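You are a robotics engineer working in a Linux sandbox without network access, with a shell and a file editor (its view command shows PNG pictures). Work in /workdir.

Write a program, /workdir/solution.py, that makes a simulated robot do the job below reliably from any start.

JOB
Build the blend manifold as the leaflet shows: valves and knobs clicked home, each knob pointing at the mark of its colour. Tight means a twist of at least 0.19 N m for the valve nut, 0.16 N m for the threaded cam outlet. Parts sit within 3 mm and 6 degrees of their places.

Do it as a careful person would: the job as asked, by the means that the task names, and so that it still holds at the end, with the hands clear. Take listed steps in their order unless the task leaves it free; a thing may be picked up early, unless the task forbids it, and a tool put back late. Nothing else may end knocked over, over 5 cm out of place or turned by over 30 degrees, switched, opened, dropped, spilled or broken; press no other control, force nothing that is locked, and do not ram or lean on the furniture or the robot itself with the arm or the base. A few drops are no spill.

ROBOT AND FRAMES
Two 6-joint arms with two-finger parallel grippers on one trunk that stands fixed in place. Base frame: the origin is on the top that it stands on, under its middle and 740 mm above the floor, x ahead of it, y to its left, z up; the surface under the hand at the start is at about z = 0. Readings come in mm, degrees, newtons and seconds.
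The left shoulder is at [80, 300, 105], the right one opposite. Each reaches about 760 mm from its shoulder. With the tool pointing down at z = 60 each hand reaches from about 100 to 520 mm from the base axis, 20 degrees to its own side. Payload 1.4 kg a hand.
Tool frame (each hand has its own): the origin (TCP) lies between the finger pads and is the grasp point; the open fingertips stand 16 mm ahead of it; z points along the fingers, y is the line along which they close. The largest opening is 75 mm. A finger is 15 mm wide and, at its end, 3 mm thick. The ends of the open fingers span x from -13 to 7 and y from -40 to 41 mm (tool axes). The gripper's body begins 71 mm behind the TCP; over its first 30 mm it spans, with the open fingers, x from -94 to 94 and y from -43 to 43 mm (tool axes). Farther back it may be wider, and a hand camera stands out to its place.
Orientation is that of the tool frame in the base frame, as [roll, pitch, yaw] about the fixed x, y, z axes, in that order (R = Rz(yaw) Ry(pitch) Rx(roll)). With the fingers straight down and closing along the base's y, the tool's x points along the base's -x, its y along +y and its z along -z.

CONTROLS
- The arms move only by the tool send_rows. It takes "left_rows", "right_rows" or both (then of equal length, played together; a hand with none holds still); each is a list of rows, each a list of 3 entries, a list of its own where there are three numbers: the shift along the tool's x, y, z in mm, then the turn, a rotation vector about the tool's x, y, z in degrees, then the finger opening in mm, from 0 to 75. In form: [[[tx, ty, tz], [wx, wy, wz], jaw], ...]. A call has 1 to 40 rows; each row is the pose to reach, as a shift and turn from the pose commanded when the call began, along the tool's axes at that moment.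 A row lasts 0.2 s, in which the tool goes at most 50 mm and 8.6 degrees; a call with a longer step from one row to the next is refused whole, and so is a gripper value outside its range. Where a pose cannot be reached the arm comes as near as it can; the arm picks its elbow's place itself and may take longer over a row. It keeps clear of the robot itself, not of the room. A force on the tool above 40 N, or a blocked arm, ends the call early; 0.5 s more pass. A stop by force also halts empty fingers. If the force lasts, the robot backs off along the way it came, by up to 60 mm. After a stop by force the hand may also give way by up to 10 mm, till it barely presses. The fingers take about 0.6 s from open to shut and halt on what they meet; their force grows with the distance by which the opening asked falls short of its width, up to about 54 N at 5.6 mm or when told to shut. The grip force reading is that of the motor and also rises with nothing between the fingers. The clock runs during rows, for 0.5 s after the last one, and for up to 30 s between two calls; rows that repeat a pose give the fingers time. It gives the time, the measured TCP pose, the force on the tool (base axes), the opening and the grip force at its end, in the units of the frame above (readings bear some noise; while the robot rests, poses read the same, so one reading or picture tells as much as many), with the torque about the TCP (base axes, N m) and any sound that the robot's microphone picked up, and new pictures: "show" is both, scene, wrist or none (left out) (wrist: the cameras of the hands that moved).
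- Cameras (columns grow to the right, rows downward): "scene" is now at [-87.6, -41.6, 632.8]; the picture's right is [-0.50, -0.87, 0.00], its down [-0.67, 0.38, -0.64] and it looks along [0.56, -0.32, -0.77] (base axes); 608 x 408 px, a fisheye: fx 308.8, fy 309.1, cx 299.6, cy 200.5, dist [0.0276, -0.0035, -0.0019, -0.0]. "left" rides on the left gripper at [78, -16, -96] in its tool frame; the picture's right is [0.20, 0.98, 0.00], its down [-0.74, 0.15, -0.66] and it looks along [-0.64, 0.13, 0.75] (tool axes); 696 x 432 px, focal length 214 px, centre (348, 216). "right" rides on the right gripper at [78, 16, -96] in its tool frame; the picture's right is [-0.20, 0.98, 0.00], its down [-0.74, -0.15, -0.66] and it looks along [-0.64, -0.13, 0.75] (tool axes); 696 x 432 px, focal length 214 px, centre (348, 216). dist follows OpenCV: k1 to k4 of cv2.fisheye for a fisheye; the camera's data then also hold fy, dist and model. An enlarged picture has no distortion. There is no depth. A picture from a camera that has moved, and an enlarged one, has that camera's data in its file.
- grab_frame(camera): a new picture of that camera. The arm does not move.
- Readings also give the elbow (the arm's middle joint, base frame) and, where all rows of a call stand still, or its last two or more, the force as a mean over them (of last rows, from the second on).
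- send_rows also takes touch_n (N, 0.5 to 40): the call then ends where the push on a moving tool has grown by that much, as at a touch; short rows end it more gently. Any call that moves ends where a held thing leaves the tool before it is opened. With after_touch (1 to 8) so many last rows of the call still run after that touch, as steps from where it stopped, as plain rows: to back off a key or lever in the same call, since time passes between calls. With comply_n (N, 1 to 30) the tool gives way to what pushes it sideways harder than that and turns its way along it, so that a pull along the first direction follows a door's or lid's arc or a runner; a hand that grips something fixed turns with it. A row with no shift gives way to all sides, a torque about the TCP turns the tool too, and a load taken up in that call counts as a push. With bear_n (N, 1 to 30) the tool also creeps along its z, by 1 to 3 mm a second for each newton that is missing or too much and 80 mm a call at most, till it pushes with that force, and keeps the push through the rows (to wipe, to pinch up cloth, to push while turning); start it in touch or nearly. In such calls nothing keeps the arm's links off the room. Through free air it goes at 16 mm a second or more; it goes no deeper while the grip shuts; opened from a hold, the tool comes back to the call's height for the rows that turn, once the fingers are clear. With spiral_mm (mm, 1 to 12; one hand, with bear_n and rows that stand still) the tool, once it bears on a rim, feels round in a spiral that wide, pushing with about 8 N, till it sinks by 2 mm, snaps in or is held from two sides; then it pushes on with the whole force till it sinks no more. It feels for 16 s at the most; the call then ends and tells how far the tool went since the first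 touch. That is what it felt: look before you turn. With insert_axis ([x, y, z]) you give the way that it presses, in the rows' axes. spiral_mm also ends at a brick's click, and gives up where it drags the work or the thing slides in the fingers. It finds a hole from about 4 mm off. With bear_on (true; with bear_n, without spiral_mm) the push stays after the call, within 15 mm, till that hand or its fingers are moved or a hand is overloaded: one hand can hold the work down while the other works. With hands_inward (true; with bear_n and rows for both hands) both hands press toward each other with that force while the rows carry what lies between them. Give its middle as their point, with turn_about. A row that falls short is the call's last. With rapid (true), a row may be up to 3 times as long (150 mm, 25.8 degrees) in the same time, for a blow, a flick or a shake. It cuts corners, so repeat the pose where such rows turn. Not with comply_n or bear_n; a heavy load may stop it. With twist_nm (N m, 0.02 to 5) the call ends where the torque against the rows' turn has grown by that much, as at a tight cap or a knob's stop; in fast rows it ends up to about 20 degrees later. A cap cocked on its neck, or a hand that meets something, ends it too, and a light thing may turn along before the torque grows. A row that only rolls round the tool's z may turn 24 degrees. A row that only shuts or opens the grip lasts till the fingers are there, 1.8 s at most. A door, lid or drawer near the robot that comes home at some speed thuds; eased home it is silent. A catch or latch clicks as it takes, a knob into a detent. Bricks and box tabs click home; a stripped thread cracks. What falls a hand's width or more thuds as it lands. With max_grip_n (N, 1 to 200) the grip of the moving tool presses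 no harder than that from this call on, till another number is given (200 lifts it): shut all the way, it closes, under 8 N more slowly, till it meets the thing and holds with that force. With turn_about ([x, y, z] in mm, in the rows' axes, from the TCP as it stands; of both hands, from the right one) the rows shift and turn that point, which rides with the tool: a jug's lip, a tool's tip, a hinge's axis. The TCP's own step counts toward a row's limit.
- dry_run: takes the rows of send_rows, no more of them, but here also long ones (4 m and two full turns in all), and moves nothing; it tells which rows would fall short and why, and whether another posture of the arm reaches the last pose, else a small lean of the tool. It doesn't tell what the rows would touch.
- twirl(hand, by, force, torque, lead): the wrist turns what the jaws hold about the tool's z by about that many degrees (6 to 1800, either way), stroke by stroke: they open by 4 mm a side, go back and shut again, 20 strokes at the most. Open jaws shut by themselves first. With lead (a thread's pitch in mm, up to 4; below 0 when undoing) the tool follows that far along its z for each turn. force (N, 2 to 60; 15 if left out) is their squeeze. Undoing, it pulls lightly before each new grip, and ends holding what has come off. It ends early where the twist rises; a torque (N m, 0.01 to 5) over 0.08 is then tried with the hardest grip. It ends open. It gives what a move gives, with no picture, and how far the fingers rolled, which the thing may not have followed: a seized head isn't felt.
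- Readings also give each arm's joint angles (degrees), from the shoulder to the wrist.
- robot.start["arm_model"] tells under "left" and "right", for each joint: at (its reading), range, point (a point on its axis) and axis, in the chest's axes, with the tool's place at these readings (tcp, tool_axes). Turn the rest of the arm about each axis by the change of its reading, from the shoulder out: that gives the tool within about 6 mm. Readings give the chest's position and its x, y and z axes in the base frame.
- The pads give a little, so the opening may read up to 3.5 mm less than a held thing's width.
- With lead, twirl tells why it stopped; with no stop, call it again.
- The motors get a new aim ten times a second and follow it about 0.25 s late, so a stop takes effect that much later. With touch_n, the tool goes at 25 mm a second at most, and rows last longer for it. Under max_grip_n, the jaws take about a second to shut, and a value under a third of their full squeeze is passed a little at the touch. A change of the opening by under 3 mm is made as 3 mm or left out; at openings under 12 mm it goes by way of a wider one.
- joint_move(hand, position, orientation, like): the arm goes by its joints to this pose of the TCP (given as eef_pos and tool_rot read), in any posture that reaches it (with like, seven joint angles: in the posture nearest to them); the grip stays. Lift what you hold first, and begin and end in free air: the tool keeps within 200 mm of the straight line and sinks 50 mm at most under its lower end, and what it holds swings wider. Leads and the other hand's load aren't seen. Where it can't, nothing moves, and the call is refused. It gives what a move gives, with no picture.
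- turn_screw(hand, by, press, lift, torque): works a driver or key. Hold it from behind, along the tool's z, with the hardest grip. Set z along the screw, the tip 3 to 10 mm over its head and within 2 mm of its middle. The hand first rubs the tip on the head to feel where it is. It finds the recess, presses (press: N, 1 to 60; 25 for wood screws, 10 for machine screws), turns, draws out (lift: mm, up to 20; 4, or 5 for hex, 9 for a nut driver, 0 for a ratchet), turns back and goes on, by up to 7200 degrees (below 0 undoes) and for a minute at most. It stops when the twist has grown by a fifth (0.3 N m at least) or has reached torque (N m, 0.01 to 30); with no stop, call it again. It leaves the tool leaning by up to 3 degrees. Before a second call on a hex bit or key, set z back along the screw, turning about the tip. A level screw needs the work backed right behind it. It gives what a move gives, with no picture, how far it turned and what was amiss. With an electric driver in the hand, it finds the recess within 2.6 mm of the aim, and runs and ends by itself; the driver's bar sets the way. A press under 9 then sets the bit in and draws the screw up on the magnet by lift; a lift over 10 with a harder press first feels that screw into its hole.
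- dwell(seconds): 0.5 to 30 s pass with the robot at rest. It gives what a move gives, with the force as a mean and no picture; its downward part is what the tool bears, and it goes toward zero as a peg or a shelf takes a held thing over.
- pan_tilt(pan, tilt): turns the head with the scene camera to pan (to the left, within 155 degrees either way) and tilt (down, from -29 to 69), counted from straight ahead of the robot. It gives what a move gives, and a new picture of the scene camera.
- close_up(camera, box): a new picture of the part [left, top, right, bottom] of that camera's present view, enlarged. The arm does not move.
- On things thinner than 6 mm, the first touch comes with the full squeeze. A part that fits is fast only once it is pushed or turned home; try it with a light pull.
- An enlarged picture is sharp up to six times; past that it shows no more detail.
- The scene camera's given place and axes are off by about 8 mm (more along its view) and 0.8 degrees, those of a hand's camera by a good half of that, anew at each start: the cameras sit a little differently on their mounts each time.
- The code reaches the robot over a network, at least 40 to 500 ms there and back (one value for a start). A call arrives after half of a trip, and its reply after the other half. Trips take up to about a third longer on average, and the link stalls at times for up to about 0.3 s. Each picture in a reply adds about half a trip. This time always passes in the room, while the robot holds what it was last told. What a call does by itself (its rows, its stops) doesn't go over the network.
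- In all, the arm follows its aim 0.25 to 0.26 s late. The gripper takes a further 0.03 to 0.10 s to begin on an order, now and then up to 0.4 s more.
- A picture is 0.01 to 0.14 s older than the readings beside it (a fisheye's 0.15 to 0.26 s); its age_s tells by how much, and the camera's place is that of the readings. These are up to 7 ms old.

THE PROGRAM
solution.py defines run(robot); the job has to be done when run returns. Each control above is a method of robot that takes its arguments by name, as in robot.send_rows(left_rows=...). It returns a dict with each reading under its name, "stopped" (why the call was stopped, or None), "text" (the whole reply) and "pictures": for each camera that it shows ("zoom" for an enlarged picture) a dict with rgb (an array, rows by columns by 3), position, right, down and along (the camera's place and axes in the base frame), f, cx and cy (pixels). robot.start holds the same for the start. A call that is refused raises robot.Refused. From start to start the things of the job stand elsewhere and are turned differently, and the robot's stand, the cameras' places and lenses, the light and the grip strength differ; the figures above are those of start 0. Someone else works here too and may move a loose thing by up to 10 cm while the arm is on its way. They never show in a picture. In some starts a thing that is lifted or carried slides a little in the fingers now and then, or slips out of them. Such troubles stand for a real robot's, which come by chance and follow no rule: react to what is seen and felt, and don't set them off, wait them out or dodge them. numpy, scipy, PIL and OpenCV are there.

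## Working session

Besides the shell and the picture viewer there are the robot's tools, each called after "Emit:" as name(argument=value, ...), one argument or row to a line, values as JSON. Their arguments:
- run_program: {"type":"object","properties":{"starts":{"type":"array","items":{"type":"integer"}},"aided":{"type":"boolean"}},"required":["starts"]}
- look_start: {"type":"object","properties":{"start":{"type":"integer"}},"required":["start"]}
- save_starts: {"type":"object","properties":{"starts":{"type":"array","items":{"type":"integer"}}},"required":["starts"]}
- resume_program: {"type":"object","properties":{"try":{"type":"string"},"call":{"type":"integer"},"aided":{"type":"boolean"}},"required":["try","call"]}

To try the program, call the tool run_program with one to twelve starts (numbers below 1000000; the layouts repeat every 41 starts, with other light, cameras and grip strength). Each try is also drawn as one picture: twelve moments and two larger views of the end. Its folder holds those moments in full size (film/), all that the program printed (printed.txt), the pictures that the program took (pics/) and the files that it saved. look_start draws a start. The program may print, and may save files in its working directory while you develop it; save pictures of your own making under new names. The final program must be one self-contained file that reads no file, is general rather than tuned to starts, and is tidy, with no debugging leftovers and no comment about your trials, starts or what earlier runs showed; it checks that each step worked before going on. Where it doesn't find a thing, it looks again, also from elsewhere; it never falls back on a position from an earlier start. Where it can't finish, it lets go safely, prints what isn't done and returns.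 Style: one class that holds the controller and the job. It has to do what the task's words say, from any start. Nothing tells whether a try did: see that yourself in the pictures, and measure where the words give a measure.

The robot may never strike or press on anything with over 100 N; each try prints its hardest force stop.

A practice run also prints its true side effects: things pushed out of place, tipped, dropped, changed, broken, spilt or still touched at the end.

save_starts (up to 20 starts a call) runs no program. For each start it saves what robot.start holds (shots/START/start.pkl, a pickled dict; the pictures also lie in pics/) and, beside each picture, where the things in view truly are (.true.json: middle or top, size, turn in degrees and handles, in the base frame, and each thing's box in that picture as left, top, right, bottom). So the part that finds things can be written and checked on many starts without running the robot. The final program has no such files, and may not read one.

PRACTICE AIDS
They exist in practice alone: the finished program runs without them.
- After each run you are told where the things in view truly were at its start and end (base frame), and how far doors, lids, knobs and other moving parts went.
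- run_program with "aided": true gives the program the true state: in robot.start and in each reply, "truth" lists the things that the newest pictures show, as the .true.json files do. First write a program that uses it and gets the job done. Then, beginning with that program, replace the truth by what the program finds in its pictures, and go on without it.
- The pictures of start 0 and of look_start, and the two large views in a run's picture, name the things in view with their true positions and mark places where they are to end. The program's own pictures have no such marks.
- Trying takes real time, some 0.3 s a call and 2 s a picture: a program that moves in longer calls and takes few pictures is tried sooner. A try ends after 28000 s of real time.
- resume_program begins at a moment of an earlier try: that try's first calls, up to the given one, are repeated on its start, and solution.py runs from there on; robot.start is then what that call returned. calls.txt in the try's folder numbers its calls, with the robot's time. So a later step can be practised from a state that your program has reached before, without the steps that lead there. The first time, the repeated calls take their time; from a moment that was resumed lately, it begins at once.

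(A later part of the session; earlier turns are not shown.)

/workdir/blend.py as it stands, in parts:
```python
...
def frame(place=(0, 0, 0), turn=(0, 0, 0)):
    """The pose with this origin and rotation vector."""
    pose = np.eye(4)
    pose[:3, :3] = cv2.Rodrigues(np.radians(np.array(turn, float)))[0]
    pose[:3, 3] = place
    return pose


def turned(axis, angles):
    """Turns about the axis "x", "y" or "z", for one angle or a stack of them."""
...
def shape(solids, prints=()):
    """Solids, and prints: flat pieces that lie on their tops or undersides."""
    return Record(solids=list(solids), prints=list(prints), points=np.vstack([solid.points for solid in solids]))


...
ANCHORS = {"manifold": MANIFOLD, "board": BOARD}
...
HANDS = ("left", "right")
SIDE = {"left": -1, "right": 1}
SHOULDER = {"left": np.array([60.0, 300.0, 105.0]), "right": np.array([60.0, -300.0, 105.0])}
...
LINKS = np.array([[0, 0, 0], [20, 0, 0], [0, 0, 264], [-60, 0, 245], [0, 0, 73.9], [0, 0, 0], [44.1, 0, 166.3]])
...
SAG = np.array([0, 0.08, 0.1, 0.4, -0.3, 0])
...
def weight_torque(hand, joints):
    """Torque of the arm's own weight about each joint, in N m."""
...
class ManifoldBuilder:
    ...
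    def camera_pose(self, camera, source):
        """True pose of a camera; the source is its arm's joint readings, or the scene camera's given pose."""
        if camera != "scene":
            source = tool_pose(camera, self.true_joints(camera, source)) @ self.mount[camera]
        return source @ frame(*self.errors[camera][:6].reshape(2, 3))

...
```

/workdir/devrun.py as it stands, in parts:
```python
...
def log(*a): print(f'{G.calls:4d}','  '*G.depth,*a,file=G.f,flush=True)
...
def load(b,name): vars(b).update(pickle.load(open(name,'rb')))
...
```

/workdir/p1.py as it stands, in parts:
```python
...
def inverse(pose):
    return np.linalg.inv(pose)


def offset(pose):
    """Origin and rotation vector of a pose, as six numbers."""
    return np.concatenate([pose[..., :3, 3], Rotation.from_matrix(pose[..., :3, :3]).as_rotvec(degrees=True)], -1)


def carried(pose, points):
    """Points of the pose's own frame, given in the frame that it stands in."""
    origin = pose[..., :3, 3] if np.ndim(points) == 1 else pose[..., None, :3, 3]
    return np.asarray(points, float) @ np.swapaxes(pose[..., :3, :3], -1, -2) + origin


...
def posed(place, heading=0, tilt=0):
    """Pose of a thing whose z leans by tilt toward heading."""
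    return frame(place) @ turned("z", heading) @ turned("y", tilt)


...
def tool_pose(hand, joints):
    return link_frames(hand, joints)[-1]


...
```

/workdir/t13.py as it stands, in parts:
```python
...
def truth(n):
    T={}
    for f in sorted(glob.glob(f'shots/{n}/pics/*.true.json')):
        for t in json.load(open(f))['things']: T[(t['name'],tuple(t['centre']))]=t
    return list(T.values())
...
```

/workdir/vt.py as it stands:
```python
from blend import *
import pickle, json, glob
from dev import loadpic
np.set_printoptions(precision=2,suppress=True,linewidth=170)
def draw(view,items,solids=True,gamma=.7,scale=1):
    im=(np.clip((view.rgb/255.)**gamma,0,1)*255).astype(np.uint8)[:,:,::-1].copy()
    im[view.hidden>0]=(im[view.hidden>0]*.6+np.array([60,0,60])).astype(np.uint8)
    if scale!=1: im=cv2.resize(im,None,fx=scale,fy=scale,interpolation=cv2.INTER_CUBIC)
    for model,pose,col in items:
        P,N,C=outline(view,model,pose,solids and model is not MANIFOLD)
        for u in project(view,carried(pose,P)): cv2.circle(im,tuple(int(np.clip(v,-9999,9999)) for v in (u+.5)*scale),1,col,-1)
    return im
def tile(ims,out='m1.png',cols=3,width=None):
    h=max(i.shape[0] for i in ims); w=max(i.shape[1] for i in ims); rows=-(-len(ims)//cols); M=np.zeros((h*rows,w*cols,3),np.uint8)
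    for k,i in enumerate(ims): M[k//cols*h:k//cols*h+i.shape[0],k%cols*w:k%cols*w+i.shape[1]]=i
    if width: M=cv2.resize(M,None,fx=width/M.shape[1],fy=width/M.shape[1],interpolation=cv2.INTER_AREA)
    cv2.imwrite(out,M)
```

```bash
cd /workdir && cat devrun.py stub_job.txt S.py L.sh; ls runs | tail -20
```

```text
"""dev-only tracing wrapper round blend.py"""
import blend, numpy as np, cv2, time, pickle, traceback, os, functools, glob
from blend import *
np.set_printoptions(precision=1,suppress=True,linewidth=200)
class G: f=None; b=None; n=0; calls=0; depth=0; truth={}; t0=time.time(); fits=[]
def log(*a): print(f'{G.calls:4d}','  '*G.depth,*a,file=G.f,flush=True)
def P(T): return f'{T[:3,3].round(1)} t{tilt_of(T):.0f} h{heading_of(T[:3,2]) if 8<tilt_of(T)<172 else heading_of(T[:3,0]):.0f}'
def brief(x):
    if isinstance(x,np.ndarray): return P(x) if x.shape==(4,4) else str(x.round(1)) if x.size<8 else f'<{x.shape}>'
    if isinstance(x,Record): return '{'+' '.join(f'{k}={brief(v)}' for k,v in vars(x).items() if k in('kind','pose','hand','cost','stage','name','hold'))+'}'
    if isinstance(x,float): return f'{x:.2f}'
    if isinstance(x,(list,tuple)): return '['+' '.join(map(brief,x[:4]))+']'
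    return str(x)[:160]
def overlay(view,hidden,model,poses,solids,name):
    im=(np.clip((view.rgb/255.)**.7,0,1)*255).astype(np.uint8)[:,:,::-1].copy(); im[hidden]=(im[hidden]*.7+np.array([50,0,50])).astype(np.uint8)
    for pose,col in zip(poses,((255,200,0),(0,0,255))):
        for u in project(view,carried(pose,outline(view,model,pose,solids)[0])): cv2.circle(im,tuple(int(np.clip(v+.5,-9999,9999)) for v in u),1,col,-1)
    cv2.putText(im,name,(4,16),0,.55,(0,255,255),1); cv2.imwrite(f'fits/{name.split()[0]}.jpg',im)
QUIET={'call','read_joints','true_joints','joints_to_ask','joints','tool','push','is_holding','send','run_joints','run_line','asked','obstacles','camera_pose','look','zoom','look_from_head','covered','clutter','level_at','viewpoints','doubt','sight','calibrate','take_turn','tool_costs','grip_costs','seat_pose','glide','shift','stages','__init__','held_pose','travel','manifold_sides','lookouts','ease','rise','tool_for','nearest_hand','twist','seat','best_grip','awkwardness','insist','sits_right','shut_on','approach','park','tuck','set_jaw','table_margin'}
def trace(name,fn):
    @functools.wraps(fn)
    def w(s,*a,**k):
        log(name,*map(brief,a)); G.depth+=1
        try: r=fn(s,*a,**k)
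        except Setback as e:
            if not getattr(e,'told',0): log('SETBACK',e); e.told=1
            raise
        finally: G.depth-=1
        if r is not None: log(' ->',brief(r))
        if name=='examine': log('   ratio',getattr(s,'note',None))
        if name in('observe',): log('   loose',' '.join(f'{p.kind}{p.pose[:3,3].round().astype(int)}' for p in s.loose).replace('  ',' '))
        if name in('calibrate_arm',): log('   man',P(s.manifold),*[f'\n        {c} {np.array2string(s.errors[c],precision=2)}' for c in CAMERAS])
        return r
    return w
def install():
    if getattr(blend,'_traced',0): return
    blend._traced=1; B=ManifoldBuilder
    for n,fn in list(vars(B).items()):
        if callable(fn) and n not in QUIET: setattr(B,n,trace(n,fn))
    call=B.call
    def c(s,control,**k):
        G.calls+=1; r=call(s,control,**k)
        for t in r.get('truth') or []: G.truth[t['name'],tuple(t['centre'])]=t
        if control=='send_rows':
            h='left' if 'left_rows' in k else 'right'; T=s.tool(h); known=('time_s','left_','right_','chest','head pan','left joints','right joints','truth','stopped','stops so')
            ex=[l[:90] for l in r['text'].split('\n') if l and not l.startswith(known)]
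            log('.',h[0],len(k[h+'_rows']),{a:b for a,b in k.items() if 'rows' not in a} or '',T[:3,3].round(1),f't{180-tilt_of(T):.0f} r{s.read_joints(h)[5]:.0f}','F',r[h+'_contact_force'],'Tz',r[h+'_torque'][2],'w',r[h+'_width'],(r['stopped'] or '')[:70],ex or '')
        return r
    B.call=c
    fe=blend.fit_edges
    def f(view,hidden,model,pose,spread,reach=3,with_solids=True,pivot=None):
        r=fe(view,hidden,model,pose,spread,reach,with_solids,pivot)
        import sys; who=sys._getframe(1); fr=who.f_code.co_name
        if fr=='match_part' and not who.f_locals['closely']: return r
        G.n+=1; kind=[k for k,m in PARTS.items() if m is model] or ['man' if model is MANIFOLD else 'other']
        name=f'{G.calls:04d}_{G.n}_{kind[0]} {fr} s{r.support:.2f}'; overlay(view,hidden,model,(pose,r.pose),with_solids,name)
        log('fit',name,'n',r.hits,P(r.pose),'d',(r.pose[:3,3]-pose[:3,3]).round(1),offset(inverse(pose)@r.pose)[3:].round(1)); return r
    blend.fit_edges=f
def start(robot):
    G.f=open('log.txt','w'); G.calls=G.n=G.depth=0; G.truth={}; G.t0=time.time(); os.makedirs('fits',exist_ok=True); install()
    if robot.start['time_s']>0:
        d,G.calls=open('/workdir/resume.txt').read().split(); G.calls=int(G.calls)
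        b=ManifoldBuilder.__new__(ManifoldBuilder); load(b,glob.glob(f'/workdir/runs/{d}/state_*_{G.calls}.pkl')[0]); b.robot=robot; return b
    return ManifoldBuilder(robot)
def save(b,name): pickle.dump({k:v for k,v in vars(b).items() if k!='robot'},open(name,'wb'))
def load(b,name): vars(b).update(pickle.load(open(name,'rb')))
def job(robot,last=13):
    b=start(robot); blend.print=log
    try:
        if robot.start['time_s']==0: b.insist(b.prepare)
        for n in range(len(b.seated),last):
            save(b,f'state_{n}_{G.calls}.pkl'); log('=== STEP',n,STEPS[n],'t',b.reading['time_s'],'real',round(time.time()-G.t0)); b.insist(b.attempt,n)
        save(b,f'state_{last}_{G.calls}.pkl'); b.park(b.hand); log('=== DONE real',round(time.time()-G.t0))
        if last==13: b.look_from_head(b.manifold[:3,3],190)
    except Exception: log('=== FAILED',traceback.format_exc())
import sys; sys.path.insert(0,'/workdir')
from devrun import *
def run(robot): blend.ATTEMPTS=3; job(robot,13)
import sys,glob,re
for d in sorted(glob.glob(f'runs/{sys.argv[1]}*'),key=lambda d:int(d.split('start')[1])):
    out=[]; L=open(d+'/log.txt').read().split('\n')
    for i,l in enumerate(L):
        w=l.split()
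        if len(w)<2: continue
        if w[1]=='===' and w[2]=='STEP': out.append(f'|{w[3]}@{w[0]}')
        elif w[1]=='===': out.append(' '.join(w[2:5])+'@'+w[0]+(' '+[x for x in L[i:] if re.match(r'\S*(Error|Setback)',x)][-1][:90] if w[2]=='FAILED' else ''))
        elif w[1]=='Setback:': out.append(f'\n      [{w[0]} {" ".join(w[2:])[:60]}]')
        elif w[1] in('shove','set_down','press_from_above','put_away'): out.append(w[1][:5])
    print(d[5:],' '.join(out))
# usage: L.sh RUN FROM TO  -> log lines by call number, without noise
awk -v a=$2 -v b=$3 '$1+0>=a && $1+0<=b || $1!~/^[0-9]+$/' /workdir/runs/$1*/log.txt | grep -v -e loose -e 'observe' -e 'go_and_look' -e 'candidates' -e '-> \[{' -e 'find_seat [lr]' -e 'check_hold$' -e '^ *\(left\|right\|scene\) \[' | sed 's/stopped in row \([0-9]*\) ([a-z]* hand)/STOP\1/; s/the force on the tool changed.*/touch/; s/  */ /g' | cut -c1-${4:-150}
029_start5
029_start6
030_start0
031_start0
031_start24
031_start5
032_start0
033_start0
034_start0
035_start0
036_start0
037_start0
037_start5
038_start1
038_start13
038_start15
038_start3
038_start7
038_start9
tmp
```

```bash
cd /workdir && cat t30.py | head -60; ls runs/038_start1 | head -20; python S.py 038; grep -A4 "   man" runs/038_start1/log.txt | tail -5; cat t24.py | head -40
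```

```text
from devrun import *
b=ManifoldBuilder.__new__(ManifoldBuilder); load(b,'runs/032_start0/state_3_216.pkl')
for p in b.loose[:10]:
    t=time.time(); m=b.plan(p,37.5); print(p.kind,P(p.pose),brief(m),round(time.time()-t,1))
calls.txt
film
film.png
fits
log.txt
pics
printed.txt
solution.py
state_0_161.pkl
038_start1 
038_start3 
038_start7 
038_start9 
038_start13 
038_start15 
 144       man [ 365.6 -241.5    0. ] t0 h1 
        left [-3.07  5.19  0.51 -0.09 -0.24  0.16 -0.64  0.01 -1.36 -0.06  3.97 -3.4   0.   -0.05  0.1  -0.03  0.35  0.  ] 
        right [ -3.     0.28 -10.29   0.39   0.06   0.03   1.17  -0.5   -0.96  -3.35  -1.03   6.06   0.    -0.02   0.03   0.1    0.74   0.  ] 
        scene [-3.1   3.78 21.03 -0.04 -0.62 -0.73  0.    0.    0.    0.    0.    0.    0.    0.    0.    0.    0.    0.  ]
 145    . l 17  [127.3  76.2 202.3] t15 r3 F [0.4, -2.1, 1.6] Tz 0.0 w 74.9  
import sys,glob,pickle
from t13 import truth
from devrun import *
K={'check ball':'ball','metering valve':'valve','valve nut':'nut','threaded cam outlet':'outlet','blue knob':'blue','yellow knob':'yellow','green knob':'green'}
for d in sorted(glob.glob(f'runs/{sys.argv[1]}_*')):
    n=int(d.split('start')[1])%41
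    try: S=pickle.load(open(d+'/prepared.pkl','rb'))
    except Exception: print(n,open(d+'/log.txt').read()[-300:]); continue
    L=S['loose']; T=truth(n); o=[]
    for t in T:
        if t['name'] in K:
            m=[p for p in L if p.kind==K[t['name']] and distance(p.pose[:3,3],t['centre'])<15]
            if not m: o.append(f"MISS {K[t['name']]}{t['centre']}")
    ex=[f'{p.kind}{p.pose[:3,3].round()}' for p in L if min(distance(p.pose[:3,3],t['centre']) for t in T)>15]
    lf=[t for t in T if t['name']=='leaflet']; bd=[t for t in T if 'board' in t['name']]
    print(n,'man',P(S['manifold']),'n',len(L),*o,'extra',*ex,'| leaflet',lf and (carried(inverse(S['leaflet']),lf[0]['centre'])[:2],round(lf[0]['yaw']+90-heading_of(S['leaflet'][:3,0]))),'board',S['board'] is not None and bd and (carried(inverse(S['board']),bd[0]['centre'])[:2],round(wrapped(bd[0]['yaw']+90-heading_of(S['board'][:3,0])))),'sightings',len(S['sightings']))
```

```bash
cd /workdir && sed -i "s#pickle.load(open(d+'/prepared.pkl','rb'))#pickle.load(open(glob.glob(d+'/state_0_*.pkl')[0],'rb'))#" t24.py && python t24.py 038
cat > t31.py <<'E'
import sys,glob,pickle
from devrun import *
from scipy.optimize import least_squares
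D={}
for d in sorted(glob.glob('runs/038_*')):
    S=pickle.load(open(glob.glob(d+'/state_0_*.pkl')[0],'rb')); D[d[5:]]=S
    b=ManifoldBuilder.__new__(ManifoldBuilder); vars(b).update(S)
    for h in HANDS:
        E=[e for e in S['sightings'] if e.camera==h and e.anchor in ANCHORS]
        g=[]
        for e in E:
            anchor=getattr(b,e.anchor); seen=anchor@e.pose; rk=b.camera_pose(h,e.source)
            # error of the anchor's place as the camera would reckon it
            g.append(np.r_[carried(rk@inverse(e.pose),np.array([0,0,40.]))-carried(anchor,np.array([0,0,40.])),offset(seen@inverse(rk))[3:]])
        g=np.array(g); print(d[5:],h,len(E),'rms',np.sqrt((g**2).mean(0)).round(2).tolist(),'off',S['errors'][h][6:12].round(1),'sag',(SAG+S['errors'][h][12:]).round(2).tolist()[1:5])
E
python t31.py
```

```text
1 man [ 365.6 -241.5    0. ] t0 h1 n 13 MISS ball[469.0, 109.0, 8.0] MISS ball[479.0, -218.0, 8.0] MISS valve[418.0, 141.0, 14.0] MISS nut[454.0, -550.0, 9.0] MISS blue[474.0, -649.0, 10.0] MISS valve[425.0, 79.0, 14.0] MISS yellow[367.0, -589.0, 10.0] MISS valve[479.0, -55.0, 12.0] MISS nut[160.0, -724.0, 9.0] MISS green[192.0, -601.0, 10.0] MISS outlet[237.0, 131.0, 14.0] extra valve[430.  99.  14.] valve[424. 162.  11.] ball[476. 131.   8.] outlet[241. 147.  13.] ball[ 263. -105.    8.] nut[ 184. -723.   10.] nut[ 477. -737.   10.] blue[ 503. -640.   10.] yellow[ 387. -579.   10.] green[ 210. -600.   10.] valve[492. -42.  11.] ball[ 495. -206.    8.] nut[ 477. -540.   10.] | leaflet [] board (array([ -8.9, -12.9]), -1) sightings 57
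13 man [ 310.9 -201.9    0. ] t0 h1 n 12 MISS ball[399.0, -164.0, 8.0] MISS blue[184.0, -593.0, 10.0] extra ball[233. 215.   8.] blue[ 199. -597.   10.] yellow[ 246. -458.   10.] | leaflet (array([92.6, -8.2]), 0) board (array([-4.8, -2.8]), -1) sightings 66
15 man [ 432.9 -151.2    0. ] t0 h43 n 14 extra ball[168. -47.   8.] ball[ 247. -226.    8.] ball[ 517. -305.    8.] blue[ 691. -486.   10.] | leaflet (array([100.2,  18.3]), 2) board (array([-5.5,  7.4]), 2) sightings 64
3 man [ 358.  -152.7    0. ] t0 h0 n 13 extra ball[ 200. -147.    8.] | leaflet (array([89.8, -0.8]), 0) board (array([-3.1, -2.9]), -1) sightings 60
7 man [ 294.6 -206.8    0. ] t0 h-1 n 12 extra ball[ 152. -169.    8.] | leaflet (array([106.2,   3.4]), 1) board (array([1.6, 0.7]), 1) sightings 64
9 man [ 346.9 -156.3    0. ] t0 h-2 n 13 extra ball[265.  85.   8.] | leaflet (array([101.9,   4.8]), 2) board (array([-4.4,  0.8]), 2) sightings 54
038_start1 left 26 rms [1.12, 1.05, 0.9, 0.17, 0.37, 0.24] off [-0.6  0.  -1.4 -0.1  4.  -3.4] sag [0.03, 0.2, 0.37, 0.05]
038_start1 right 26 rms [0.72, 0.76, 0.52, 0.26, 0.26, 0.15] off [ 1.2 -0.5 -1.  -3.4 -1.   6.1] sag [0.06, 0.13, 0.5, 0.44]
038_start13 left 30 rms [1.27, 1.22, 1.24, 0.22, 0.36, 0.23] off [-1.4  0.4 -1.8  0.4 -0.2  2.4] sag [0.03, 0.37, 0.37, -0.02]
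038_start13 right 30 rms [0.95, 0.89, 1.71, 0.32, 0.48, 0.17] off [ 1.3 -0.9 -1.8 -2.7  1.  -1.8] sag [0.17, 0.38, 0.41, -0.14]
038_start15 left 29 rms [0.98, 0.9, 1.4, 0.32, 0.41, 0.22] off [ 1.   0.  -0.1 -3.4 -0.3 -3.8] sag [0.03, 0.07, 0.3, 0.02]
038_start15 right 29 rms [0.9, 1.13, 1.09, 0.35, 0.27, 0.14] off [-1.5 -0.3 -0.3 -0.2 -0.3  2.1] sag [0.05, 0.1, 0.2, 0.03]
038_start3 left 29 rms [1.21, 1.1, 1.49, 0.19, 0.47, 0.12] off [-1.3 -0.2 -1.1 -0.2 -1.2  2.8] sag [0.09, 0.2, 0.54, -0.01]
038_start3 right 26 rms [1.46, 1.17, 1.25, 0.28, 0.46, 0.17] off [-0.9 -1.  -0.  -2.1 -3.1 -1.6] sag [0.1, 0.11, 0.67, 0.36]
038_start7 left 30 rms [1.08, 1.0, 1.23, 0.19, 0.39, 0.12] off [ 1.3  0.2 -2.   0.2  2.3 -1.4] sag [0.04, 0.36, 0.22, -0.04]
038_start7 right 28 rms [0.67, 0.81, 0.72, 0.32, 0.37, 0.2] off [-0.4 -0.3 -1.1  1.4  1.2  1.4] sag [0.04, 0.31, 0.38, 0.12]
038_start9 left 28 rms [1.16, 1.1, 1.55, 0.26, 0.45, 0.13] off [ 1.6  0.3 -2.1 -1.   2.3 -3.3] sag [0.02, 0.29, 0.32, -0.02]
038_start9 right 21 rms [0.74, 1.02, 0.93, 0.29, 0.4, 0.14] off [-1.7 -0.4  0.3  1.5 -1.1  4.1] sag [0.07, 0.03, 0.43, -0.23]
```

```bash
cd /workdir && python -c "
from t13 import truth
for n in (1,13,15,3,7,9):
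  print(n,[(t['name'],t['centre'],t.get('yaw')) for t in truth(n) if 'manifold' in t['name'] or 'board' in t['name']])
"; grep -n "SETBACK\|sight_anchor" -A2 runs/038_start1/log.txt | grep "fit\|SETB" | cut -c1-150 | head -70
```

```text
1 [('manifold parts board', [330.0, 45.0, 9.0], -90.0)]
13 [('manifold parts board', [149.0, 62.0, 9.0], -121.0)]
15 [('manifold parts board', [211.0, 33.0, 9.0], -44.0)]
3 [('manifold parts board', [322.0, 181.0, 9.0], -111.0)]
7 [('manifold parts board', [189.0, 110.0, 9.0], -105.0)]
9 [('manifold parts board', [368.0, 162.0, 9.0], -91.0)]
6:   6        fit 0006_1_man sight_anchor s0.89 n 399 [ 351.2 -246.8   19. ] t0 h0 d [-15.4   6.   19. ] [ 0.  -0.   0.2]
18:   8        fit 0008_4_other sight_anchor s0.47 n 290 [324.4  52.3   1. ] t3 h-0 d [-2.  -0.1  1. ] [-0.3 -2.8 -0.3]
32:  16          fit 0016_7_man sight_anchor s0.94 n 334 [ 358.7 -274.6   -2.6] t6 h5 d [-2.5  7.5 -2.6] [-4.8  3.4  0.1]
36:  18          fit 0018_8_man sight_anchor s0.94 n 362 [ 362.8 -250.5    0.5] t0 h1 d [-0.1  0.   0.5] [ 0.  -0.   0.3]
40:  20          fit 0020_9_man sight_anchor s0.86 n 323 [ 366.1 -246.2   -0.5] t0 h0 d [-1.4 -0.2 -0.5] [-0.   0.  -0.2]
44:  22          fit 0022_10_man sight_anchor s0.89 n 314 [ 365.1 -245.    -0.8] t1 h1 d [-1.7  2.5 -0.8] [-0.2  0.6 -0. ]
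48:  24          fit 0024_11_man sight_anchor s0.86 n 328 [ 366.8 -244.8    0.3] t0 h1 d [-0.3 -0.8  0.3] [-0.2 -0.   0.2]
52:  26          fit 0026_12_man sight_anchor s0.80 n 336 [ 366.3 -244.6   -0.1] t1 h1 d [-0.9 -0.2 -0.1] [-0.1  0.6  0.2]
56:  28          fit 0028_13_man sight_anchor s0.82 n 355 [ 367.3 -246.3    0. ] t0 h0 d [-0.4 -1.1  0. ] [-0.2  0.1 -0.1]
60:  30          fit 0030_14_man sight_anchor s0.93 n 324 [ 367.9 -246.9    0.7] t0 h0 d [-2.2  0.9  0.7] [-0.2  0.1 -0.1]
64:  32          fit 0032_15_man sight_anchor s0.93 n 413 [ 367.2 -244.     0.3] t0 h1 d [-0.4  0.8  0.3] [ 0.1  0.1 -0. ]
68:  34          fit 0034_16_man sight_anchor s0.89 n 361 [ 367.4 -247.4   -0.6] t0 h0 d [-2.9  0.8 -0.6] [-0.3  0.1 -0.2]
72:  36          fit 0036_17_man sight_anchor s0.92 n 328 [ 366.3 -245.1    0.6] t0 h0 d [-1.   0.1  0.6] [ 0.1  0.1 -0.2]
76:  38          fit 0038_18_man sight_anchor s0.92 n 323 [ 366.3 -243.7    0.2] t0 h0 d [-1.   1.3  0.2] [ 0.2  0.3 -0.2]
80:  40          fit 0040_19_man sight_anchor s0.91 n 357 [ 366.7 -243.7    0.3] t0 h1 d [-0.7  1.5  0.3] [0.1 0.1 0.1]
84:  42          fit 0042_20_man sight_anchor s0.75 n 213 [ 368.4 -245.     1. ] t1 h1 d [1.2 0.  1. ] [-0.5 -0.7  0. ]
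88:  44          fit 0044_21_man sight_anchor s0.86 n 259 [ 367.  -246.     0.6] t0 h1 d [ 0.  -1.1  0.6] [-0.4 -0.3  0.2]
92:  46          fit 0046_22_man sight_anchor s0.83 n 354 [ 368.2 -245.1    1. ] t0 h1 d [ 1.3 -0.4  1. ] [-0.1 -0.5  0.1]
96:  48          fit 0048_23_man sight_anchor s0.64 n 224 [ 366.7 -243.9   -0.7] t1 h1 d [-0.2  0.8 -0.7] [ 0.7 -0.3  0.2]
101:  51          fit 0051_24_man sight_anchor s0.77 n 209 [ 366.9 -245.8    0.2] t0 h1 d [ 0.1 -0.9  0.2] [-0.1  0.5  0.1]
107:  53          fit 0053_25_other sight_anchor s0.95 n 589 [345.8  55.9   1.7] t0 h0 d [0.3 0.5 1.6] [ 0.4 -0.1  0.2]
111:  55          fit 0055_26_other sight_anchor s0.99 n 587 [344.9  55.1   1.3] t0 h0 d [-0.4 -0.   1.3] [ 0.3 -0.   0.1]
115:  57          fit 0057_27_other sight_anchor s0.89 n 441 [342.6  57.3   1.9] t1 h1 d [-1.2 -0.2  1.9] [ 0.6 -0.4  0.4]
119:  59          fit 0059_28_other sight_anchor s0.53 n 272 [341.3  53.8   4. ] t1 h-0 d [-5.2 -0.5  4. ] [-0.5 -0.9 -0.8]
123:  61          fit 0061_29_other sight_anchor s0.48 n 295 [338.   53.2   4.7] t2 h-0 d [-9.3 -6.8  4.7] [-0.7 -1.5 -0.6]
127:  63          fit 0063_30_other sight_anchor s0.76 n 474 [344.5  55.7   0.9] t0 h1 d [-4.5  0.9  0.9] [ 0.2 -0.4  0.2]
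131:  65          fit 0065_31_other sight_anchor s0.41 n 255 [341.3  57.2   1.6] t3 h1 d [-8.1 -3.1  1.6] [ 0.6 -2.6  0.5]
135:  67          fit 0067_32_other sight_anchor s0.89 n 549 [343.1  54.9   0.4] t0 h0 d [-0.5  0.1  0.4] [ 0.4 -0.2 -0.3]
139:  69          fit 0069_33_other sight_anchor s0.43 n 264 [342.  53.   3.] t2 h1 d [-1.2 -1.2  3. ] [1.8 0.4 0.7]
143:  71          fit 0071_34_other sight_anchor s0.96 n 549 [343.6  56.3   0.5] t0 h1 d [-0.4 -0.9  0.5] [ 0.3 -0.3  0.2]
147:  73          fit 0073_35_other sight_anchor s0.91 n 565 [342.5  56.7   1.3] t1 h1 d [-0.2  2.   1.3] [ 0.8 -0.1  0.3]
151:  75          fit 0075_36_other sight_anchor s0.92 n 518 [341.6  55.8   0.2] t0 h1 d [-1.3  1.3  0.2] [ 0.3 -0.2  0.1]
173:  86          fit 0086_39_man sight_anchor s0.77 n 210 [ 321.5 -257.7   -5.5] t6 h0 d [ 1.6 -9.4 -5.5] [-1.2  5.8 -5.2]
177:  88          fit 0088_40_man sight_anchor s0.84 n 261 [ 365.2 -244.9   -0.1] t1 h1 d [-0.7  3.4 -0.1] [-0.1  0.5  0.1]
181:  90          fit 0090_41_man sight_anchor s0.74 n 187 [ 365.3 -241.6   -3.3] t0 h1 d [ 1.1 -4.3 -3.3] [ 0.1  0.1 -0. ]
185:  92          fit 0092_42_man sight_anchor s0.87 n 284 [ 363.8 -242.9    2.4] t0 h1 d [-1.4 -0.7  2.4] [-0.4  0.  -0. ]
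189:  94          fit 0094_43_man sight_anchor s0.90 n 277 [ 364.8 -239.1   -0.6] t0 h1 d [-0.5  2.9 -0.6] [0.2 0.3 0.1]
193:  96          fit 0096_44_man sight_anchor s0.74 n 203 [ 362.9 -243.     0.5] t0 h1 d [0.  2.8 0.5] [-0.1  0.1 -0.1]
197:  98          fit 0098_45_man sight_anchor s0.87 n 264 [ 366.1 -242.    -1.6] t0 h1 d [ 0.8  0.2 -1.6] [0.1 0.2 0.1]
201: 100          fit 0100_46_man sight_anchor s0.86 n 234 [ 364.6 -241.8   -0.4] t0 h1 d [ 1.2 -3.8 -0.4] [-0.1  0.3  0.1]
205: 102          fit 0102_47_man sight_anchor s0.93 n 291 [ 365.7 -240.8   -2.5] t0 h1 d [-0.9 -2.3 -2.5] [ 0.   0.2 -0. ]
209: 104          fit 0104_48_man sight_anchor s0.94 n 208 [ 365.8 -241.9    0.4] t0 h1 d [-3.7 -2.3  0.4] [0.1 0.3 0.3]
213: 106          fit 0106_49_man sight_anchor s0.91 n 247 [ 363.9 -240.8   -1. ] t0 h1 d [-1.3  1.3 -1. ] [ 0.3  0.1 -0.1]
217: 108          fit 0108_50_man sight_anchor s0.90 n 248 [ 362.3 -241.3   -1.1] t0 h1 d [-2.1 -3.5 -1.1] [ 0.1  0.4 -0.1]
221: 110          fit 0110_51_man sight_anchor s0.92 n 255 [ 366.8 -240.5    1.4] t0 h2 d [-2.9 -0.3  1.4] [0.1 0.  0.5]
225: 112          fit 0112_52_man sight_anchor s0.91 n 250 [ 364.8 -243.4    1.2] t0 h1 d [-4.2  4.   1.2] [ 0.1 -0.1 -0.2]
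229: 114          fit 0114_53_man sight_anchor s0.84 n 235 [ 363.7 -241.8   -1. ] t0 h1 d [-1.5  0.4 -1. ] [ 0.1  0.3 -0. ]
233: 116          fit 0116_54_man sight_anchor s0.87 n 222 [ 364.3 -241.9   -1.3] t0 h1 d [-0.9  0.4 -1.3] [ 0.1  0.1 -0. ]
237: 118          fit 0118_55_man sight_anchor s0.88 n 388 [ 364.7 -243.9    0.1] t0 h1 d [-1.8  2.6  0.1] [-0.2 -0.1 -0.2]
241: 120          fit 0120_56_man sight_anchor s0.83 n 264 [ 362.  -245.3    0.6] t0 h1 d [-3.3  1.6  0.6] [-0.   0.2 -0.4]
247: 122          fit 0122_57_other sight_anchor s0.87 n 540 [341.4  58.5  -1. ] t1 h1 d [ 2.   1.3 -1. ] [ 0.3 -0.7 -0. ]
251: 124          fit 0124_58_other sight_anchor s0.44 n 271 [336.6  59.1   1.2] t2 h1 d [-4.8 -1.1  1.2] [-0.3 -2.  -0.1]
255: 126          fit 0126_59_other sight_anchor s0.98 n 573 [338.1  59.6  -2.4] t1 h1 d [-0.2 -3.4 -2.4] [ 0.4 -0.4 -0. ]
259: 128          fit 0128_60_other sight_anchor s0.96 n 579 [337.4  59.2  -2.4] t0 h1 d [-2.   1.6 -2.4] [ 0.2 -0.1 -0.2]
263: 130          fit 0130_61_other sight_anchor s0.61 n 371 [339.   56.5   0.4] t1 h0 d [0.3 1.8 0.4] [-0.5 -1.3 -0.9]
267: 132          fit 0132_62_other sight_anchor s0.42 n 237 [335.2  56.4   2.4] t2 h1 d [-7.  -3.2  2.4] [ 0.2 -2.4 -0.2]
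271: 134          fit 0134_63_other sight_anchor s0.50 n 302 [335.6  61.7   1.7] t1 h1 d [-0.3  1.8  1.7] [ 0.5 -0.2  0.1]
275: 136          fit 0136_64_other sight_anchor s0.90 n 555 [339.2  55.6  -0.3] t0 h1 d [ 1.6  0.1 -0.3] [-0.1 -0.2 -0.3]
279: 138          fit 0138_65_other sight_anchor s0.97 n 531 [338.3  58.3  -1.4] t0 h1 d [-0.7  0.5 -1.4] [ 0.2 -0.3 -0.3]
283: 140          fit 0140_66_other sight_anchor s0.46 n 267 [338.4  61.4   0.5] t2 h1 d [-2.1  0.1  0.5] [-1.1 -1.3  0.4]
287: 142          fit 0142_67_other sight_anchor s0.95 n 583 [339.   59.3   0.4] t0 h1 d [0.2 1.4 0.4] [ 0.1 -0.1  0.2]
291: 144          fit 0144_68_other sight_anchor s0.97 n 602 [339.3  56.9   0.5] t0 h1 d [ 0.5 -1.1  0.5] [0.2 0.  0. ]
```

```bash
cd /workdir && cat > t32.py <<'E'
import sys,glob,pickle
from devrun import *
import blend
def fk(hand,q,le=None):
    a=np.moveaxis(q,-1,0); s=SIDE[hand]
    turns=(turned("z",s*a[0]),*turned("y",a[1:4]),turned("x",s*(a[4]-90)),turned("z",s*a[5]),np.eye(4))
    pose=frame(SHOULDER[hand])
    for i,(l,t) in enumerate(zip(LINKS,turns)):
        pose=pose@frame(l)@(frame(le[i,:3],le[i,3:]) if le is not None and i<6 else np.eye(4))@t
    return pose
sets=[]
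for d in sorted(glob.glob('runs/038_*')):
    S=pickle.load(open(glob.glob(d+'/state_0_*.pkl')[0],'rb'))
    for h in HANDS:
        E=[e for e in S['sightings'] if e.camera==h and e.anchor in ANCHORS]
        q=np.array([e.source for e in E]); tq=weight_torque(h,q); er=S['errors'][h]
        def gaps(dq=0,le=None,dm=np.zeros(6),da={}):
            qq=q+er[6:12]+(SAG+er[12:])*tq+dq
            rk=fk(h,qq,le)@S['mount'][h]@frame(*(er[:6]+dm).reshape(2,3))
            seen=np.array([S[e.anchor]@frame(*da.get(e.anchor,np.zeros(6)).reshape(2,3))@e.pose for e in E])
            g=np.c_[(seen-rk)[:,:3,3],offset(seen@inverse(rk))[:,3:]]
            return np.einsum('nij,nj->ni',[e.weight for e in E],g)
        r0=gaps(); ep=1e-3; I=np.eye(6)
        Jq=np.stack([(gaps(dq=ep*I[j])-r0)/ep for j in range(6)],-1)
        Jm=np.stack([(gaps(dm=ep*I[j])-r0)/ep for j in range(6)],-1)
        Ja={(a,j):(gaps(da={a:ep*I[j]})-r0)/ep for a in ANCHORS for j in range(6)}
        Jl={}
        for i in range(6):
            for j in range(6):
                le=np.zeros((6,6)); le[i,j]=ep; Jl[i,j]=(gaps(le=le)-r0)/ep
        # residual at zero errors (linearised)
        r=r0-Jm@er[:6]-np.einsum('nij,nj->ni',Jq,er[6:12]+(SAG+er[12:])*tq)
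        sets.append(Record(name=d[9:]+h,h=h,q=q,tq=tq,r=r,Jq=Jq,Jm=Jm,Ja=Ja,Jl=Jl,E=E))
pickle.dump(sets,open('sets.pkl','wb'))
E
python t32.py
cat > t33.py <<'E'
import pickle
from devrun import *
from scipy.optimize import minimize
sets=pickle.load(open('sets.pkl','rb'))
def feats(s):
    F={}
    dq=np.vstack([np.zeros(6),np.diff(s.q,axis=0)])
    for j in range(6):
        F['m%d'%j]=s.Jm[:,:,j]; F['off%d'%j]=s.Jq[:,:,j]
        for n,v in dict(sag=s.tq[:,j],sgn=np.tanh(s.tq[:,j]/.1),dirn=np.tanh(dq[:,j]/2),lin=np.radians(s.q[:,j]-s.q[:,j].mean()),
                        s1=np.sin(np.radians(s.q[:,j])),c1=np.cos(np.radians(s.q[:,j])),s2=np.sin(2*np.radians(s.q[:,j])),c2=np.cos(2*np.radians(s.q[:,j]))).items():
            F[n+str(j)]=s.Jq[:,:,j]*v[:,None]
    for k,v in s.Ja.items(): F['a_%s%d'%k]=v
    for k,v in s.Jl.items(): F['l%d%d'%k]=v
    return {k:v.ravel() for k,v in F.items()}
FS=[feats(s) for s in sets]
base={**{f'm{j}':4 if j<3 else .5 for j in range(6)},**{f'off{j}':2 for j in range(6)},**{f'sag{j}':.15 for j in range(1,5)},**{f'a_{a}{j}':50 for a in ANCHORS for j in (0,1,5)}}
def score(rand,shared,show=False):
    # per-set random effects, plus shared fixed effects
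    A=np.zeros((len(shared),)*2); b=np.zeros(len(shared)); c=0; ld=0; n=0; keep=[]
    for s,F in zip(sets,FS):
        J=np.array([F[k]*v for k,v in rand.items()]).T; X=np.array([F[k] for k in shared]).T; r=s.r.ravel()
        M=np.eye(J.shape[1])+J.T@J; Mi=np.linalg.inv(M); Pj=lambda v:v-J@(Mi@(J.T@v))
        A+=X.T@Pj(X); b+=X.T@Pj(r); c+=r@Pj(r); ld+=np.linalg.slogdet(M)[1]; n+=len(r); keep.append((J,X,r,Mi))
    be=-np.linalg.solve(A+1e-6*np.eye(len(b)),b); c+=b@be
    if show:
        print(dict(zip(shared,be.round(3).tolist())),'rms',np.sqrt(c/n))
        U=np.array([-Mi@(J.T@(r+X@be))*np.array(list(rand.values())) for J,X,r,Mi in keep])
        print({k:(round(u.mean(),2),round(u.std(),2)) for k,u in zip(rand,U.T) if k[0]!='a'})
    return n*np.log(c/n)+ld
if __name__=='__main__':
    rand=dict(base); shared=[f'sag{j}' for j in range(1,5)]
    cur=score(rand,shared,True)
    for it in range(12):
        opts=[]
        for k in FS[0]:
            if k not in shared and not k.startswith(('a_manifold0','a_manifold1','a_manifold5','a_board0','a_board1','a_board5')): opts.append((score(rand,shared+[k])+8,'shared',k,0))
            for v in ((1,4) if k[0]=='l' and k[-1] in '012' and k[1]!='i' else (.1,.4,1.5)):
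                if not k.startswith('a_') or k not in base: opts.append((score({**rand,k:v},shared)+3,'rand',k,v))
        opts.sort(); print([(round(cur-o[0]),)+o[1:] for o in opts[:5]])
        o=opts[0]
        if o[1]=='shared': shared.append(o[2])
        else: rand[o[2]]=o[3]
        cur=score(rand,shared)
    score(rand,shared,True)
E
time python t33.py 2>&1 | sed 's/np.float64//g'
```

```text
{'sag1': 0.056, 'sag2': 0.313, 'sag3': 0.28, 'sag4': 0.471} rms 1.5530435116648207
{'m0': ((-1.36), (2.08)), 'm1': ((0.77), (2.76)), 'm2': ((-0.87), (6.26)), 'm3': ((0.16), (0.24)), 'm4': ((-0.11), (0.23)), 'm5': ((0.07), (0.26)), 'off0': ((0.37), (1.45)), 'off1': ((-0.14), (0.41)), 'off2': ((-1.6), (0.89)), 'off3': ((-0.69), (1.64)), 'off4': ((0.25), (1.84)), 'off5': ((0.05), (2.99)), 'sag1': ((0.0), (0.03)), 'sag2': ((0.0), (0.14)), 'sag3': ((0.0), (0.11)), 'sag4': ((0.0), (0.14))}
[(1362, 'rand', 'l04', 1.5), (1340, 'rand', 'l04', 0.4), (1255, 'shared', 'l04', 0), (870, 'rand', 'l04', 0.1), (848, 'shared', 'a_manifold4', 0)]
[(429, 'shared', 'a_manifold4', 0), (414, 'rand', 'a_manifold4', 0.4), (402, 'rand', 'a_manifold4', 1.5), (265, 'rand', 'a_manifold4', 0.1), (225, 'rand', 'a_board4', 0.4)]
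[(48, 'rand', 'a_manifold3', 0.1), (43, 'shared', 'l44', 0), (43, 'shared', 'a_manifold3', 0), (42, 'shared', 'l40', 0), (42, 'shared', 'l50', 0)]
[(29, 'shared', 'sgn3', 0), (22, 'rand', 'l03', 0.4), (21, 'rand', 'l03', 0.1), (21, 'shared', 'l22', 0), (20, 'shared', 'l44', 0)]
[(21, 'shared', 'l22', 0), (21, 'rand', 'off1', 0.4), (20, 'rand', 'l03', 0.1), (20, 'rand', 'l03', 0.4), (17, 'shared', 'dirn1', 0)]
[(25, 'rand', 'off1', 0.4), (18, 'rand', 'l03', 0.1), (17, 'rand', 'l03', 0.4), (15, 'rand', 'l54', 0.1), (15, 'shared', 'dirn1', 0)]
[(19, 'rand', 'l03', 0.1), (18, 'rand', 'l03', 0.4), (17, 'shared', 'dirn1', 0), (15, 'rand', 'l54', 0.1), (15, 'rand', 'off2', 0.4)]
[(16, 'shared', 'dirn1', 0), (14, 'rand', 'off2', 0.4), (14, 'shared', 'sgn4', 0), (13, 'rand', 'off2', 0.1), (11, 'rand', 'l54', 0.1)]
[(17, 'rand', 'off2', 0.1), (17, 'rand', 'off2', 0.4), (13, 'shared', 'sgn4', 0), (11, 'rand', 'l54', 0.1), (10, 'shared', 'dirn0', 0)]
[(15, 'shared', 'sgn4', 0), (10, 'rand', 'l54', 0.1), (10, 'shared', 'dirn0', 0), (9, 'shared', 'l54', 0), (8, 'rand', 'a_manifold4', 0.1)]
[(14, 'shared', 'dirn0', 0), (11, 'rand', 'l54', 0.1), (9, 'shared', 'l54', 0), (8, 'rand', 'c20', 0.1), (7, 'rand', 'a_manifold4', 0.1)]
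[(25, 'shared', 'dirn4', 0), (7, 'shared', 'l13', 0), (7, 'shared', 'dirn5', 0), (7, 'rand', 'a_manifold4', 0.1), (7, 'rand', 'sag1', 0.1)]
{'sag1': 0.046, 'sag2': 0.024, 'sag3': 0.372, 'sag4': 0.14, 'a_manifold4': 0.459, 'sgn3': 0.109, 'l22': -0.753, 'dirn1': -0.031, 'sgn4': 0.18, 'dirn0': -0.032, 'dirn4': -0.052} rms 0.9121951255450221
{'m0': ((-1.26), (2.07)), 'm1': ((1.17), (2.81)), 'm2': ((-0.93), (6.35)), 'm3': ((0.16), (0.25)), 'm4': ((-0.1), (0.22)), 'm5': ((0.06), (0.27)), 'off0': ((0.13), (0.83)), 'off1': ((0.12), (0.25)), 'off2': ((-0.01), (0.02)), 'off3': ((-0.66), (1.67)), 'off4': ((-0.14), (1.83)), 'off5': ((0.35), (2.94)), 'sag1': ((0.0), (0.01)), 'sag2': ((0.0), (0.05)), 'sag3': ((0.0), (0.06)), 'sag4': ((0.0), (0.05)), 'l04': ((-0.7), (0.28)), 'l03': ((-0.01), (0.1))}
real	0m5.989s
user	0m6.031s
sys	0m0.057s
```

```bash
cd /workdir && cat > t34.py <<'E'
from t33 import *
import glob
for d in sorted(glob.glob('runs/038_*')):
    S=pickle.load(open(glob.glob(d+'/state_0_*.pkl')[0],'rb')); r=S['reading']
    print(d[9:],r['chest position'],r['chest axes'],[ (np.array(r[h+'_eef_pos'])-tool_pose(h,np.delete(r[h+'_joint angles'],2))[:3,3]).round(1).tolist() for h in HANDS])
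rand=dict(base); rand.update(l04=1.5,l03=1.5,l00=.01,l02=.01,a_manifold4=1,a_manifold3=1,a_board3=1,a_board4=1)
for s,F in zip(sets,FS):
    J=np.array([F[k]*v for k,v in rand.items()]).T; r=s.r.ravel()+sum(F['sag%d'%j]*v for j,v in ((1,.05),(2,.05),(3,.37),(4,.2)))
    M=np.linalg.inv(np.eye(J.shape[1])+J.T@J); u=-M@J.T@r*np.array(list(rand.values())); sd=np.sqrt(np.diag(M))*np.array(list(rand.values()))
    U=dict(zip(rand,zip(u,sd))); print(s.name,*[f'{k} {U[k][0]:.2f}±{U[k][1]:.2f}' for k in('l04','l03','a_manifold4','a_manifold3','a_board3','a_board4','off1','off2')])
E
python t34.py
```

```text
start1 [0.0, 0.1, 104.9] [[1.0, 0.0, 0.0], [0.0, 1.0, 0.0], [0.0, 0.0, 1.0]] [[0.1, 0.4, -0.0], [-0.2, 0.5, 0.3]]
start13 [0.1, -0.1, 105.0] [[1.0, 0.0, 0.0], [0.0, 1.0, 0.0], [0.0, 0.0, 1.0]] [[-0.2, -0.1, 0.2], [0.1, -0.0, -0.0]]
start15 [-0.0, -0.0, 105.0] [[1.0, 0.0, 0.0], [0.0, 1.0, 0.0], [0.0, 0.0, 1.0]] [[-0.4, 0.1, 0.2], [-0.1, -0.5, 0.2]]
start3 [-0.1, 0.0, 104.9] [[1.0, 0.0, 0.0], [0.0, 1.0, 0.0], [0.0, 0.0, 1.0]] [[0.4, 0.4, -0.0], [-0.4, -0.1, -0.1]]
start7 [0.0, -0.1, 105.1] [[1.0, 0.0, 0.0], [0.0, 1.0, 0.0], [0.0, 0.0, 1.0]] [[-0.1, 0.1, 0.3], [0.3, -0.4, -0.0]]
start9 [0.0, -0.2, 104.9] [[1.0, 0.0, 0.0], [0.0, 1.0, 0.0], [0.0, 0.0, 1.0]] [[0.1, 0.1, 0.3], [0.1, -0.4, 0.2]]
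start1left l04 0.22±0.25 l03 0.11±0.14 a_manifold4 0.89±0.24 a_manifold3 0.15±0.07 a_board3 0.15±0.10 a_board4 0.21±0.24 off1 -0.18±0.21 off2 -0.84±0.43
start1right l04 0.51±0.25 l03 -0.37±0.09 a_manifold4 0.62±0.23 a_manifold3 -0.14±0.10 a_board3 0.23±0.09 a_board4 0.32±0.25 off1 -0.54±0.18 off2 -0.43±0.59
start13left l04 -0.86±0.51 l03 0.81±0.31 a_manifold4 0.29±0.51 a_manifold3 0.31±0.29 a_board3 0.15±0.51 a_board4 0.00±0.30 off1 0.23±0.16 off2 -0.27±0.39
start13right l04 -0.67±0.23 l03 -0.48±0.17 a_manifold4 0.33±0.22 a_manifold3 -0.26±0.15 a_board3 -0.13±0.22 a_board4 0.22±0.15 off1 0.46±0.19 off2 -0.37±0.54
start15left l04 -0.87±0.32 l03 0.35±0.35 a_manifold4 0.42±0.45 a_manifold3 0.10±0.06 a_board3 0.15±0.09 a_board4 -0.27±0.45 off1 0.26±0.22 off2 -0.27±0.38
start15right l04 -0.27±0.13 l03 -0.35±0.14 a_manifold4 0.46±0.16 a_manifold3 0.03±0.08 a_board3 0.29±0.09 a_board4 0.08±0.17 off1 0.22±0.18 off2 -0.43±0.48
start3left l04 0.07±0.22 l03 0.40±0.09 a_manifold4 1.02±0.22 a_manifold3 0.05±0.07 a_board3 -0.05±0.13 a_board4 0.59±0.19 off1 0.14±0.15 off2 -0.78±0.39
start3right l04 0.28±0.19 l03 -0.59±0.11 a_manifold4 0.89±0.19 a_manifold3 -0.12±0.10 a_board3 -0.01±0.10 a_board4 0.77±0.20 off1 -0.40±0.17 off2 -0.67±0.47
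start7left l04 -0.18±0.50 l03 0.48±0.23 a_manifold4 0.79±0.50 a_manifold3 0.04±0.20 a_board3 -0.05±0.32 a_board4 0.41±0.44 off1 -0.37±0.19 off2 0.32±0.42
start7right l04 0.26±0.24 l03 -0.46±0.14 a_manifold4 0.61±0.24 a_manifold3 -0.45±0.12 a_board3 -0.17±0.15 a_board4 0.49±0.22 off1 -0.16±0.18 off2 -0.56±0.58
start9left l04 -0.35±0.20 l03 0.32±0.10 a_manifold4 0.73±0.19 a_manifold3 0.12±0.06 a_board3 0.29±0.10 a_board4 0.10±0.19 off1 0.23±0.18 off2 -0.74±0.47
start9right l04 0.06±0.25 l03 0.15±0.20 a_manifold4 1.06±0.24 a_manifold3 0.28±0.18 a_board3 0.30±0.14 a_board4 0.77±0.28 off1 0.01±0.21 off2 0.15±0.53
```

```bash
cd /workdir && cat > t35.py <<'E'
from t33 import *
import t33,glob
from t13 import truth
# add absolute knowledge of the board: shift residual so that a_board=0 is the truth
for s,F in zip(sets,FS):
    n=int(s.name[5:].replace('left','').replace('right',''))
    S=pickle.load(open(glob.glob(f'runs/038_start{n}/state_0_*.pkl')[0],'rb'))
    t=[t for t in truth(n) if 'board' in t['name']][0]
    d=offset(inverse(S['board'])@posed((*t['centre'][:2],0),t['yaw']+90))
    s.r=s.r+sum(s.Ja['board',j]*d[j] for j in(0,1,5))
    for j in range(6): F['l0%ds'%j]=F['l0%d'%j]*SIDE[s.h]
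rand=dict(base); rand.update(a_board0=.5,a_board1=.5,a_board5=.4); shared=[f'sag{j}' for j in range(1,5)]
cur=score(rand,shared,True)
for it in range(10):
    opts=[]
    for k in FS[0]:
        if k not in shared and k not in('a_manifold0','a_manifold1','a_manifold5'): opts.append((score(rand,shared+[k])+8,'shared',k,0))
        for v in ((1,4) if k[0]=='l' and k[2] in '012' and k[1]!='i' else (.1,.4,1.5)):
            if not k.startswith('a_') or k not in base: opts.append((score({**rand,k:v},shared)+3,'rand',k,v))
    opts.sort(); print([(round(cur-o[0]),)+o[1:] for o in opts[:5]])
    o=opts[0]
    if o[1]=='shared': shared.append(o[2])
    else: rand[o[2]]=o[3]
    cur=score(rand,shared)
score(rand,shared,True)
E
python t35.py 2>&1 | sed 's/np.float64//g'
```

```text
{'sag1': 0.075, 'sag2': 0.272, 'sag3': 0.253, 'sag4': 0.467} rms 1.69349891515831
{'m0': ((-1.32), (2.07)), 'm1': ((1.31), (2.88)), 'm2': ((-1.39), (6.44)), 'm3': ((0.15), (0.23)), 'm4': ((-0.11), (0.23)), 'm5': ((0.07), (0.26)), 'off0': ((0.46), (1.16)), 'off1': ((-0.52), (0.73)), 'off2': ((-0.95), (1.39)), 'off3': ((-0.85), (1.83)), 'off4': ((0.25), (1.84)), 'off5': ((0.05), (2.97)), 'sag1': ((0.0), (0.05)), 'sag2': ((0.0), (0.16)), 'sag3': ((0.0), (0.11)), 'sag4': ((0.0), (0.13))}
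[(1114, 'rand', 'l04', 1.5), (1114, 'rand', 'l04s', 1.5), (1105, 'rand', 'l04', 0.4), (1105, 'rand', 'l04s', 0.4), (1046, 'shared', 'l04', 0)]
[(436, 'rand', 'l00', 4), (436, 'rand', 'l00s', 4), (385, 'rand', 'l01', 4), (385, 'rand', 'l01s', 4), (316, 'shared', 'a_manifold4', 0)]
[(409, 'shared', 'a_manifold4', 0), (393, 'rand', 'a_manifold4', 0.4), (380, 'rand', 'a_manifold4', 1.5), (253, 'rand', 'a_manifold4', 0.1), (202, 'rand', 'a_board4', 0.4)]
[(56, 'rand', 'l01', 4), (56, 'rand', 'l01s', 4), (50, 'shared', 'l44', 0), (50, 'shared', 'l40', 0), (50, 'shared', 'l50', 0)]
[(48, 'rand', 'a_manifold3', 0.1), (44, 'shared', 'l44', 0), (43, 'shared', 'l40', 0), (43, 'shared', 'l50', 0), (42, 'shared', 'a_manifold3', 0)]
[(28, 'shared', 'sgn3', 0), (21, 'shared', 'l22', 0), (21, 'shared', 'l44', 0), (21, 'rand', 'off1', 0.4), (20, 'shared', 'l40', 0)]
[(22, 'shared', 'l22', 0), (21, 'rand', 'off1', 0.4), (19, 'rand', 'l03', 0.1), (19, 'rand', 'l03s', 0.1), (18, 'shared', 'l44', 0)]
[(25, 'rand', 'off1', 0.4), (17, 'rand', 'l03', 0.1), (17, 'rand', 'l03s', 0.1), (15, 'rand', 'off2', 0.4), (15, 'rand', 'l03', 0.4)]
[(18, 'rand', 'l03', 0.1), (18, 'rand', 'l03s', 0.1), (16, 'shared', 'dirn1', 0), (15, 'rand', 'off2', 0.4), (15, 'rand', 'l03', 0.4)]
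[(15, 'rand', 'off2', 0.4), (15, 'shared', 'dirn1', 0), (14, 'rand', 'off2', 0.1), (13, 'shared', 'sgn4', 0), (11, 'rand', 'off0', 0.4)]
{'sag1': 0.041, 'sag2': 0.06, 'sag3': 0.355, 'sag4': 1.185, 'a_manifold4': 0.463, 'sgn3': 0.112, 'l22': -0.845} rms 0.9488110335972885
{'m0': ((-1.26), (2.07)), 'm1': ((1.18), (2.81)), 'm2': ((-0.91), (6.34)), 'm3': ((0.17), (0.25)), 'm4': ((-0.1), (0.22)), 'm5': ((0.06), (0.27)), 'off0': ((0.07), (0.61)), 'off1': ((0.11), (0.27)), 'off2': ((-0.17), (0.17)), 'off3': ((-0.64), (1.66)), 'off4': ((-0.15), (1.82)), 'off5': ((0.35), (2.94)), 'sag1': ((0.0), (0.01)), 'sag2': ((0.0), (0.05)), 'sag3': ((0.0), (0.05)), 'sag4': ((0.0), (0.05)), 'l04': ((-0.7), (0.28)), 'l00': ((-1.95), (5.7)), 'l01': ((-1.81), (3.43)), 'l03': ((-0.01), (0.1))}
```

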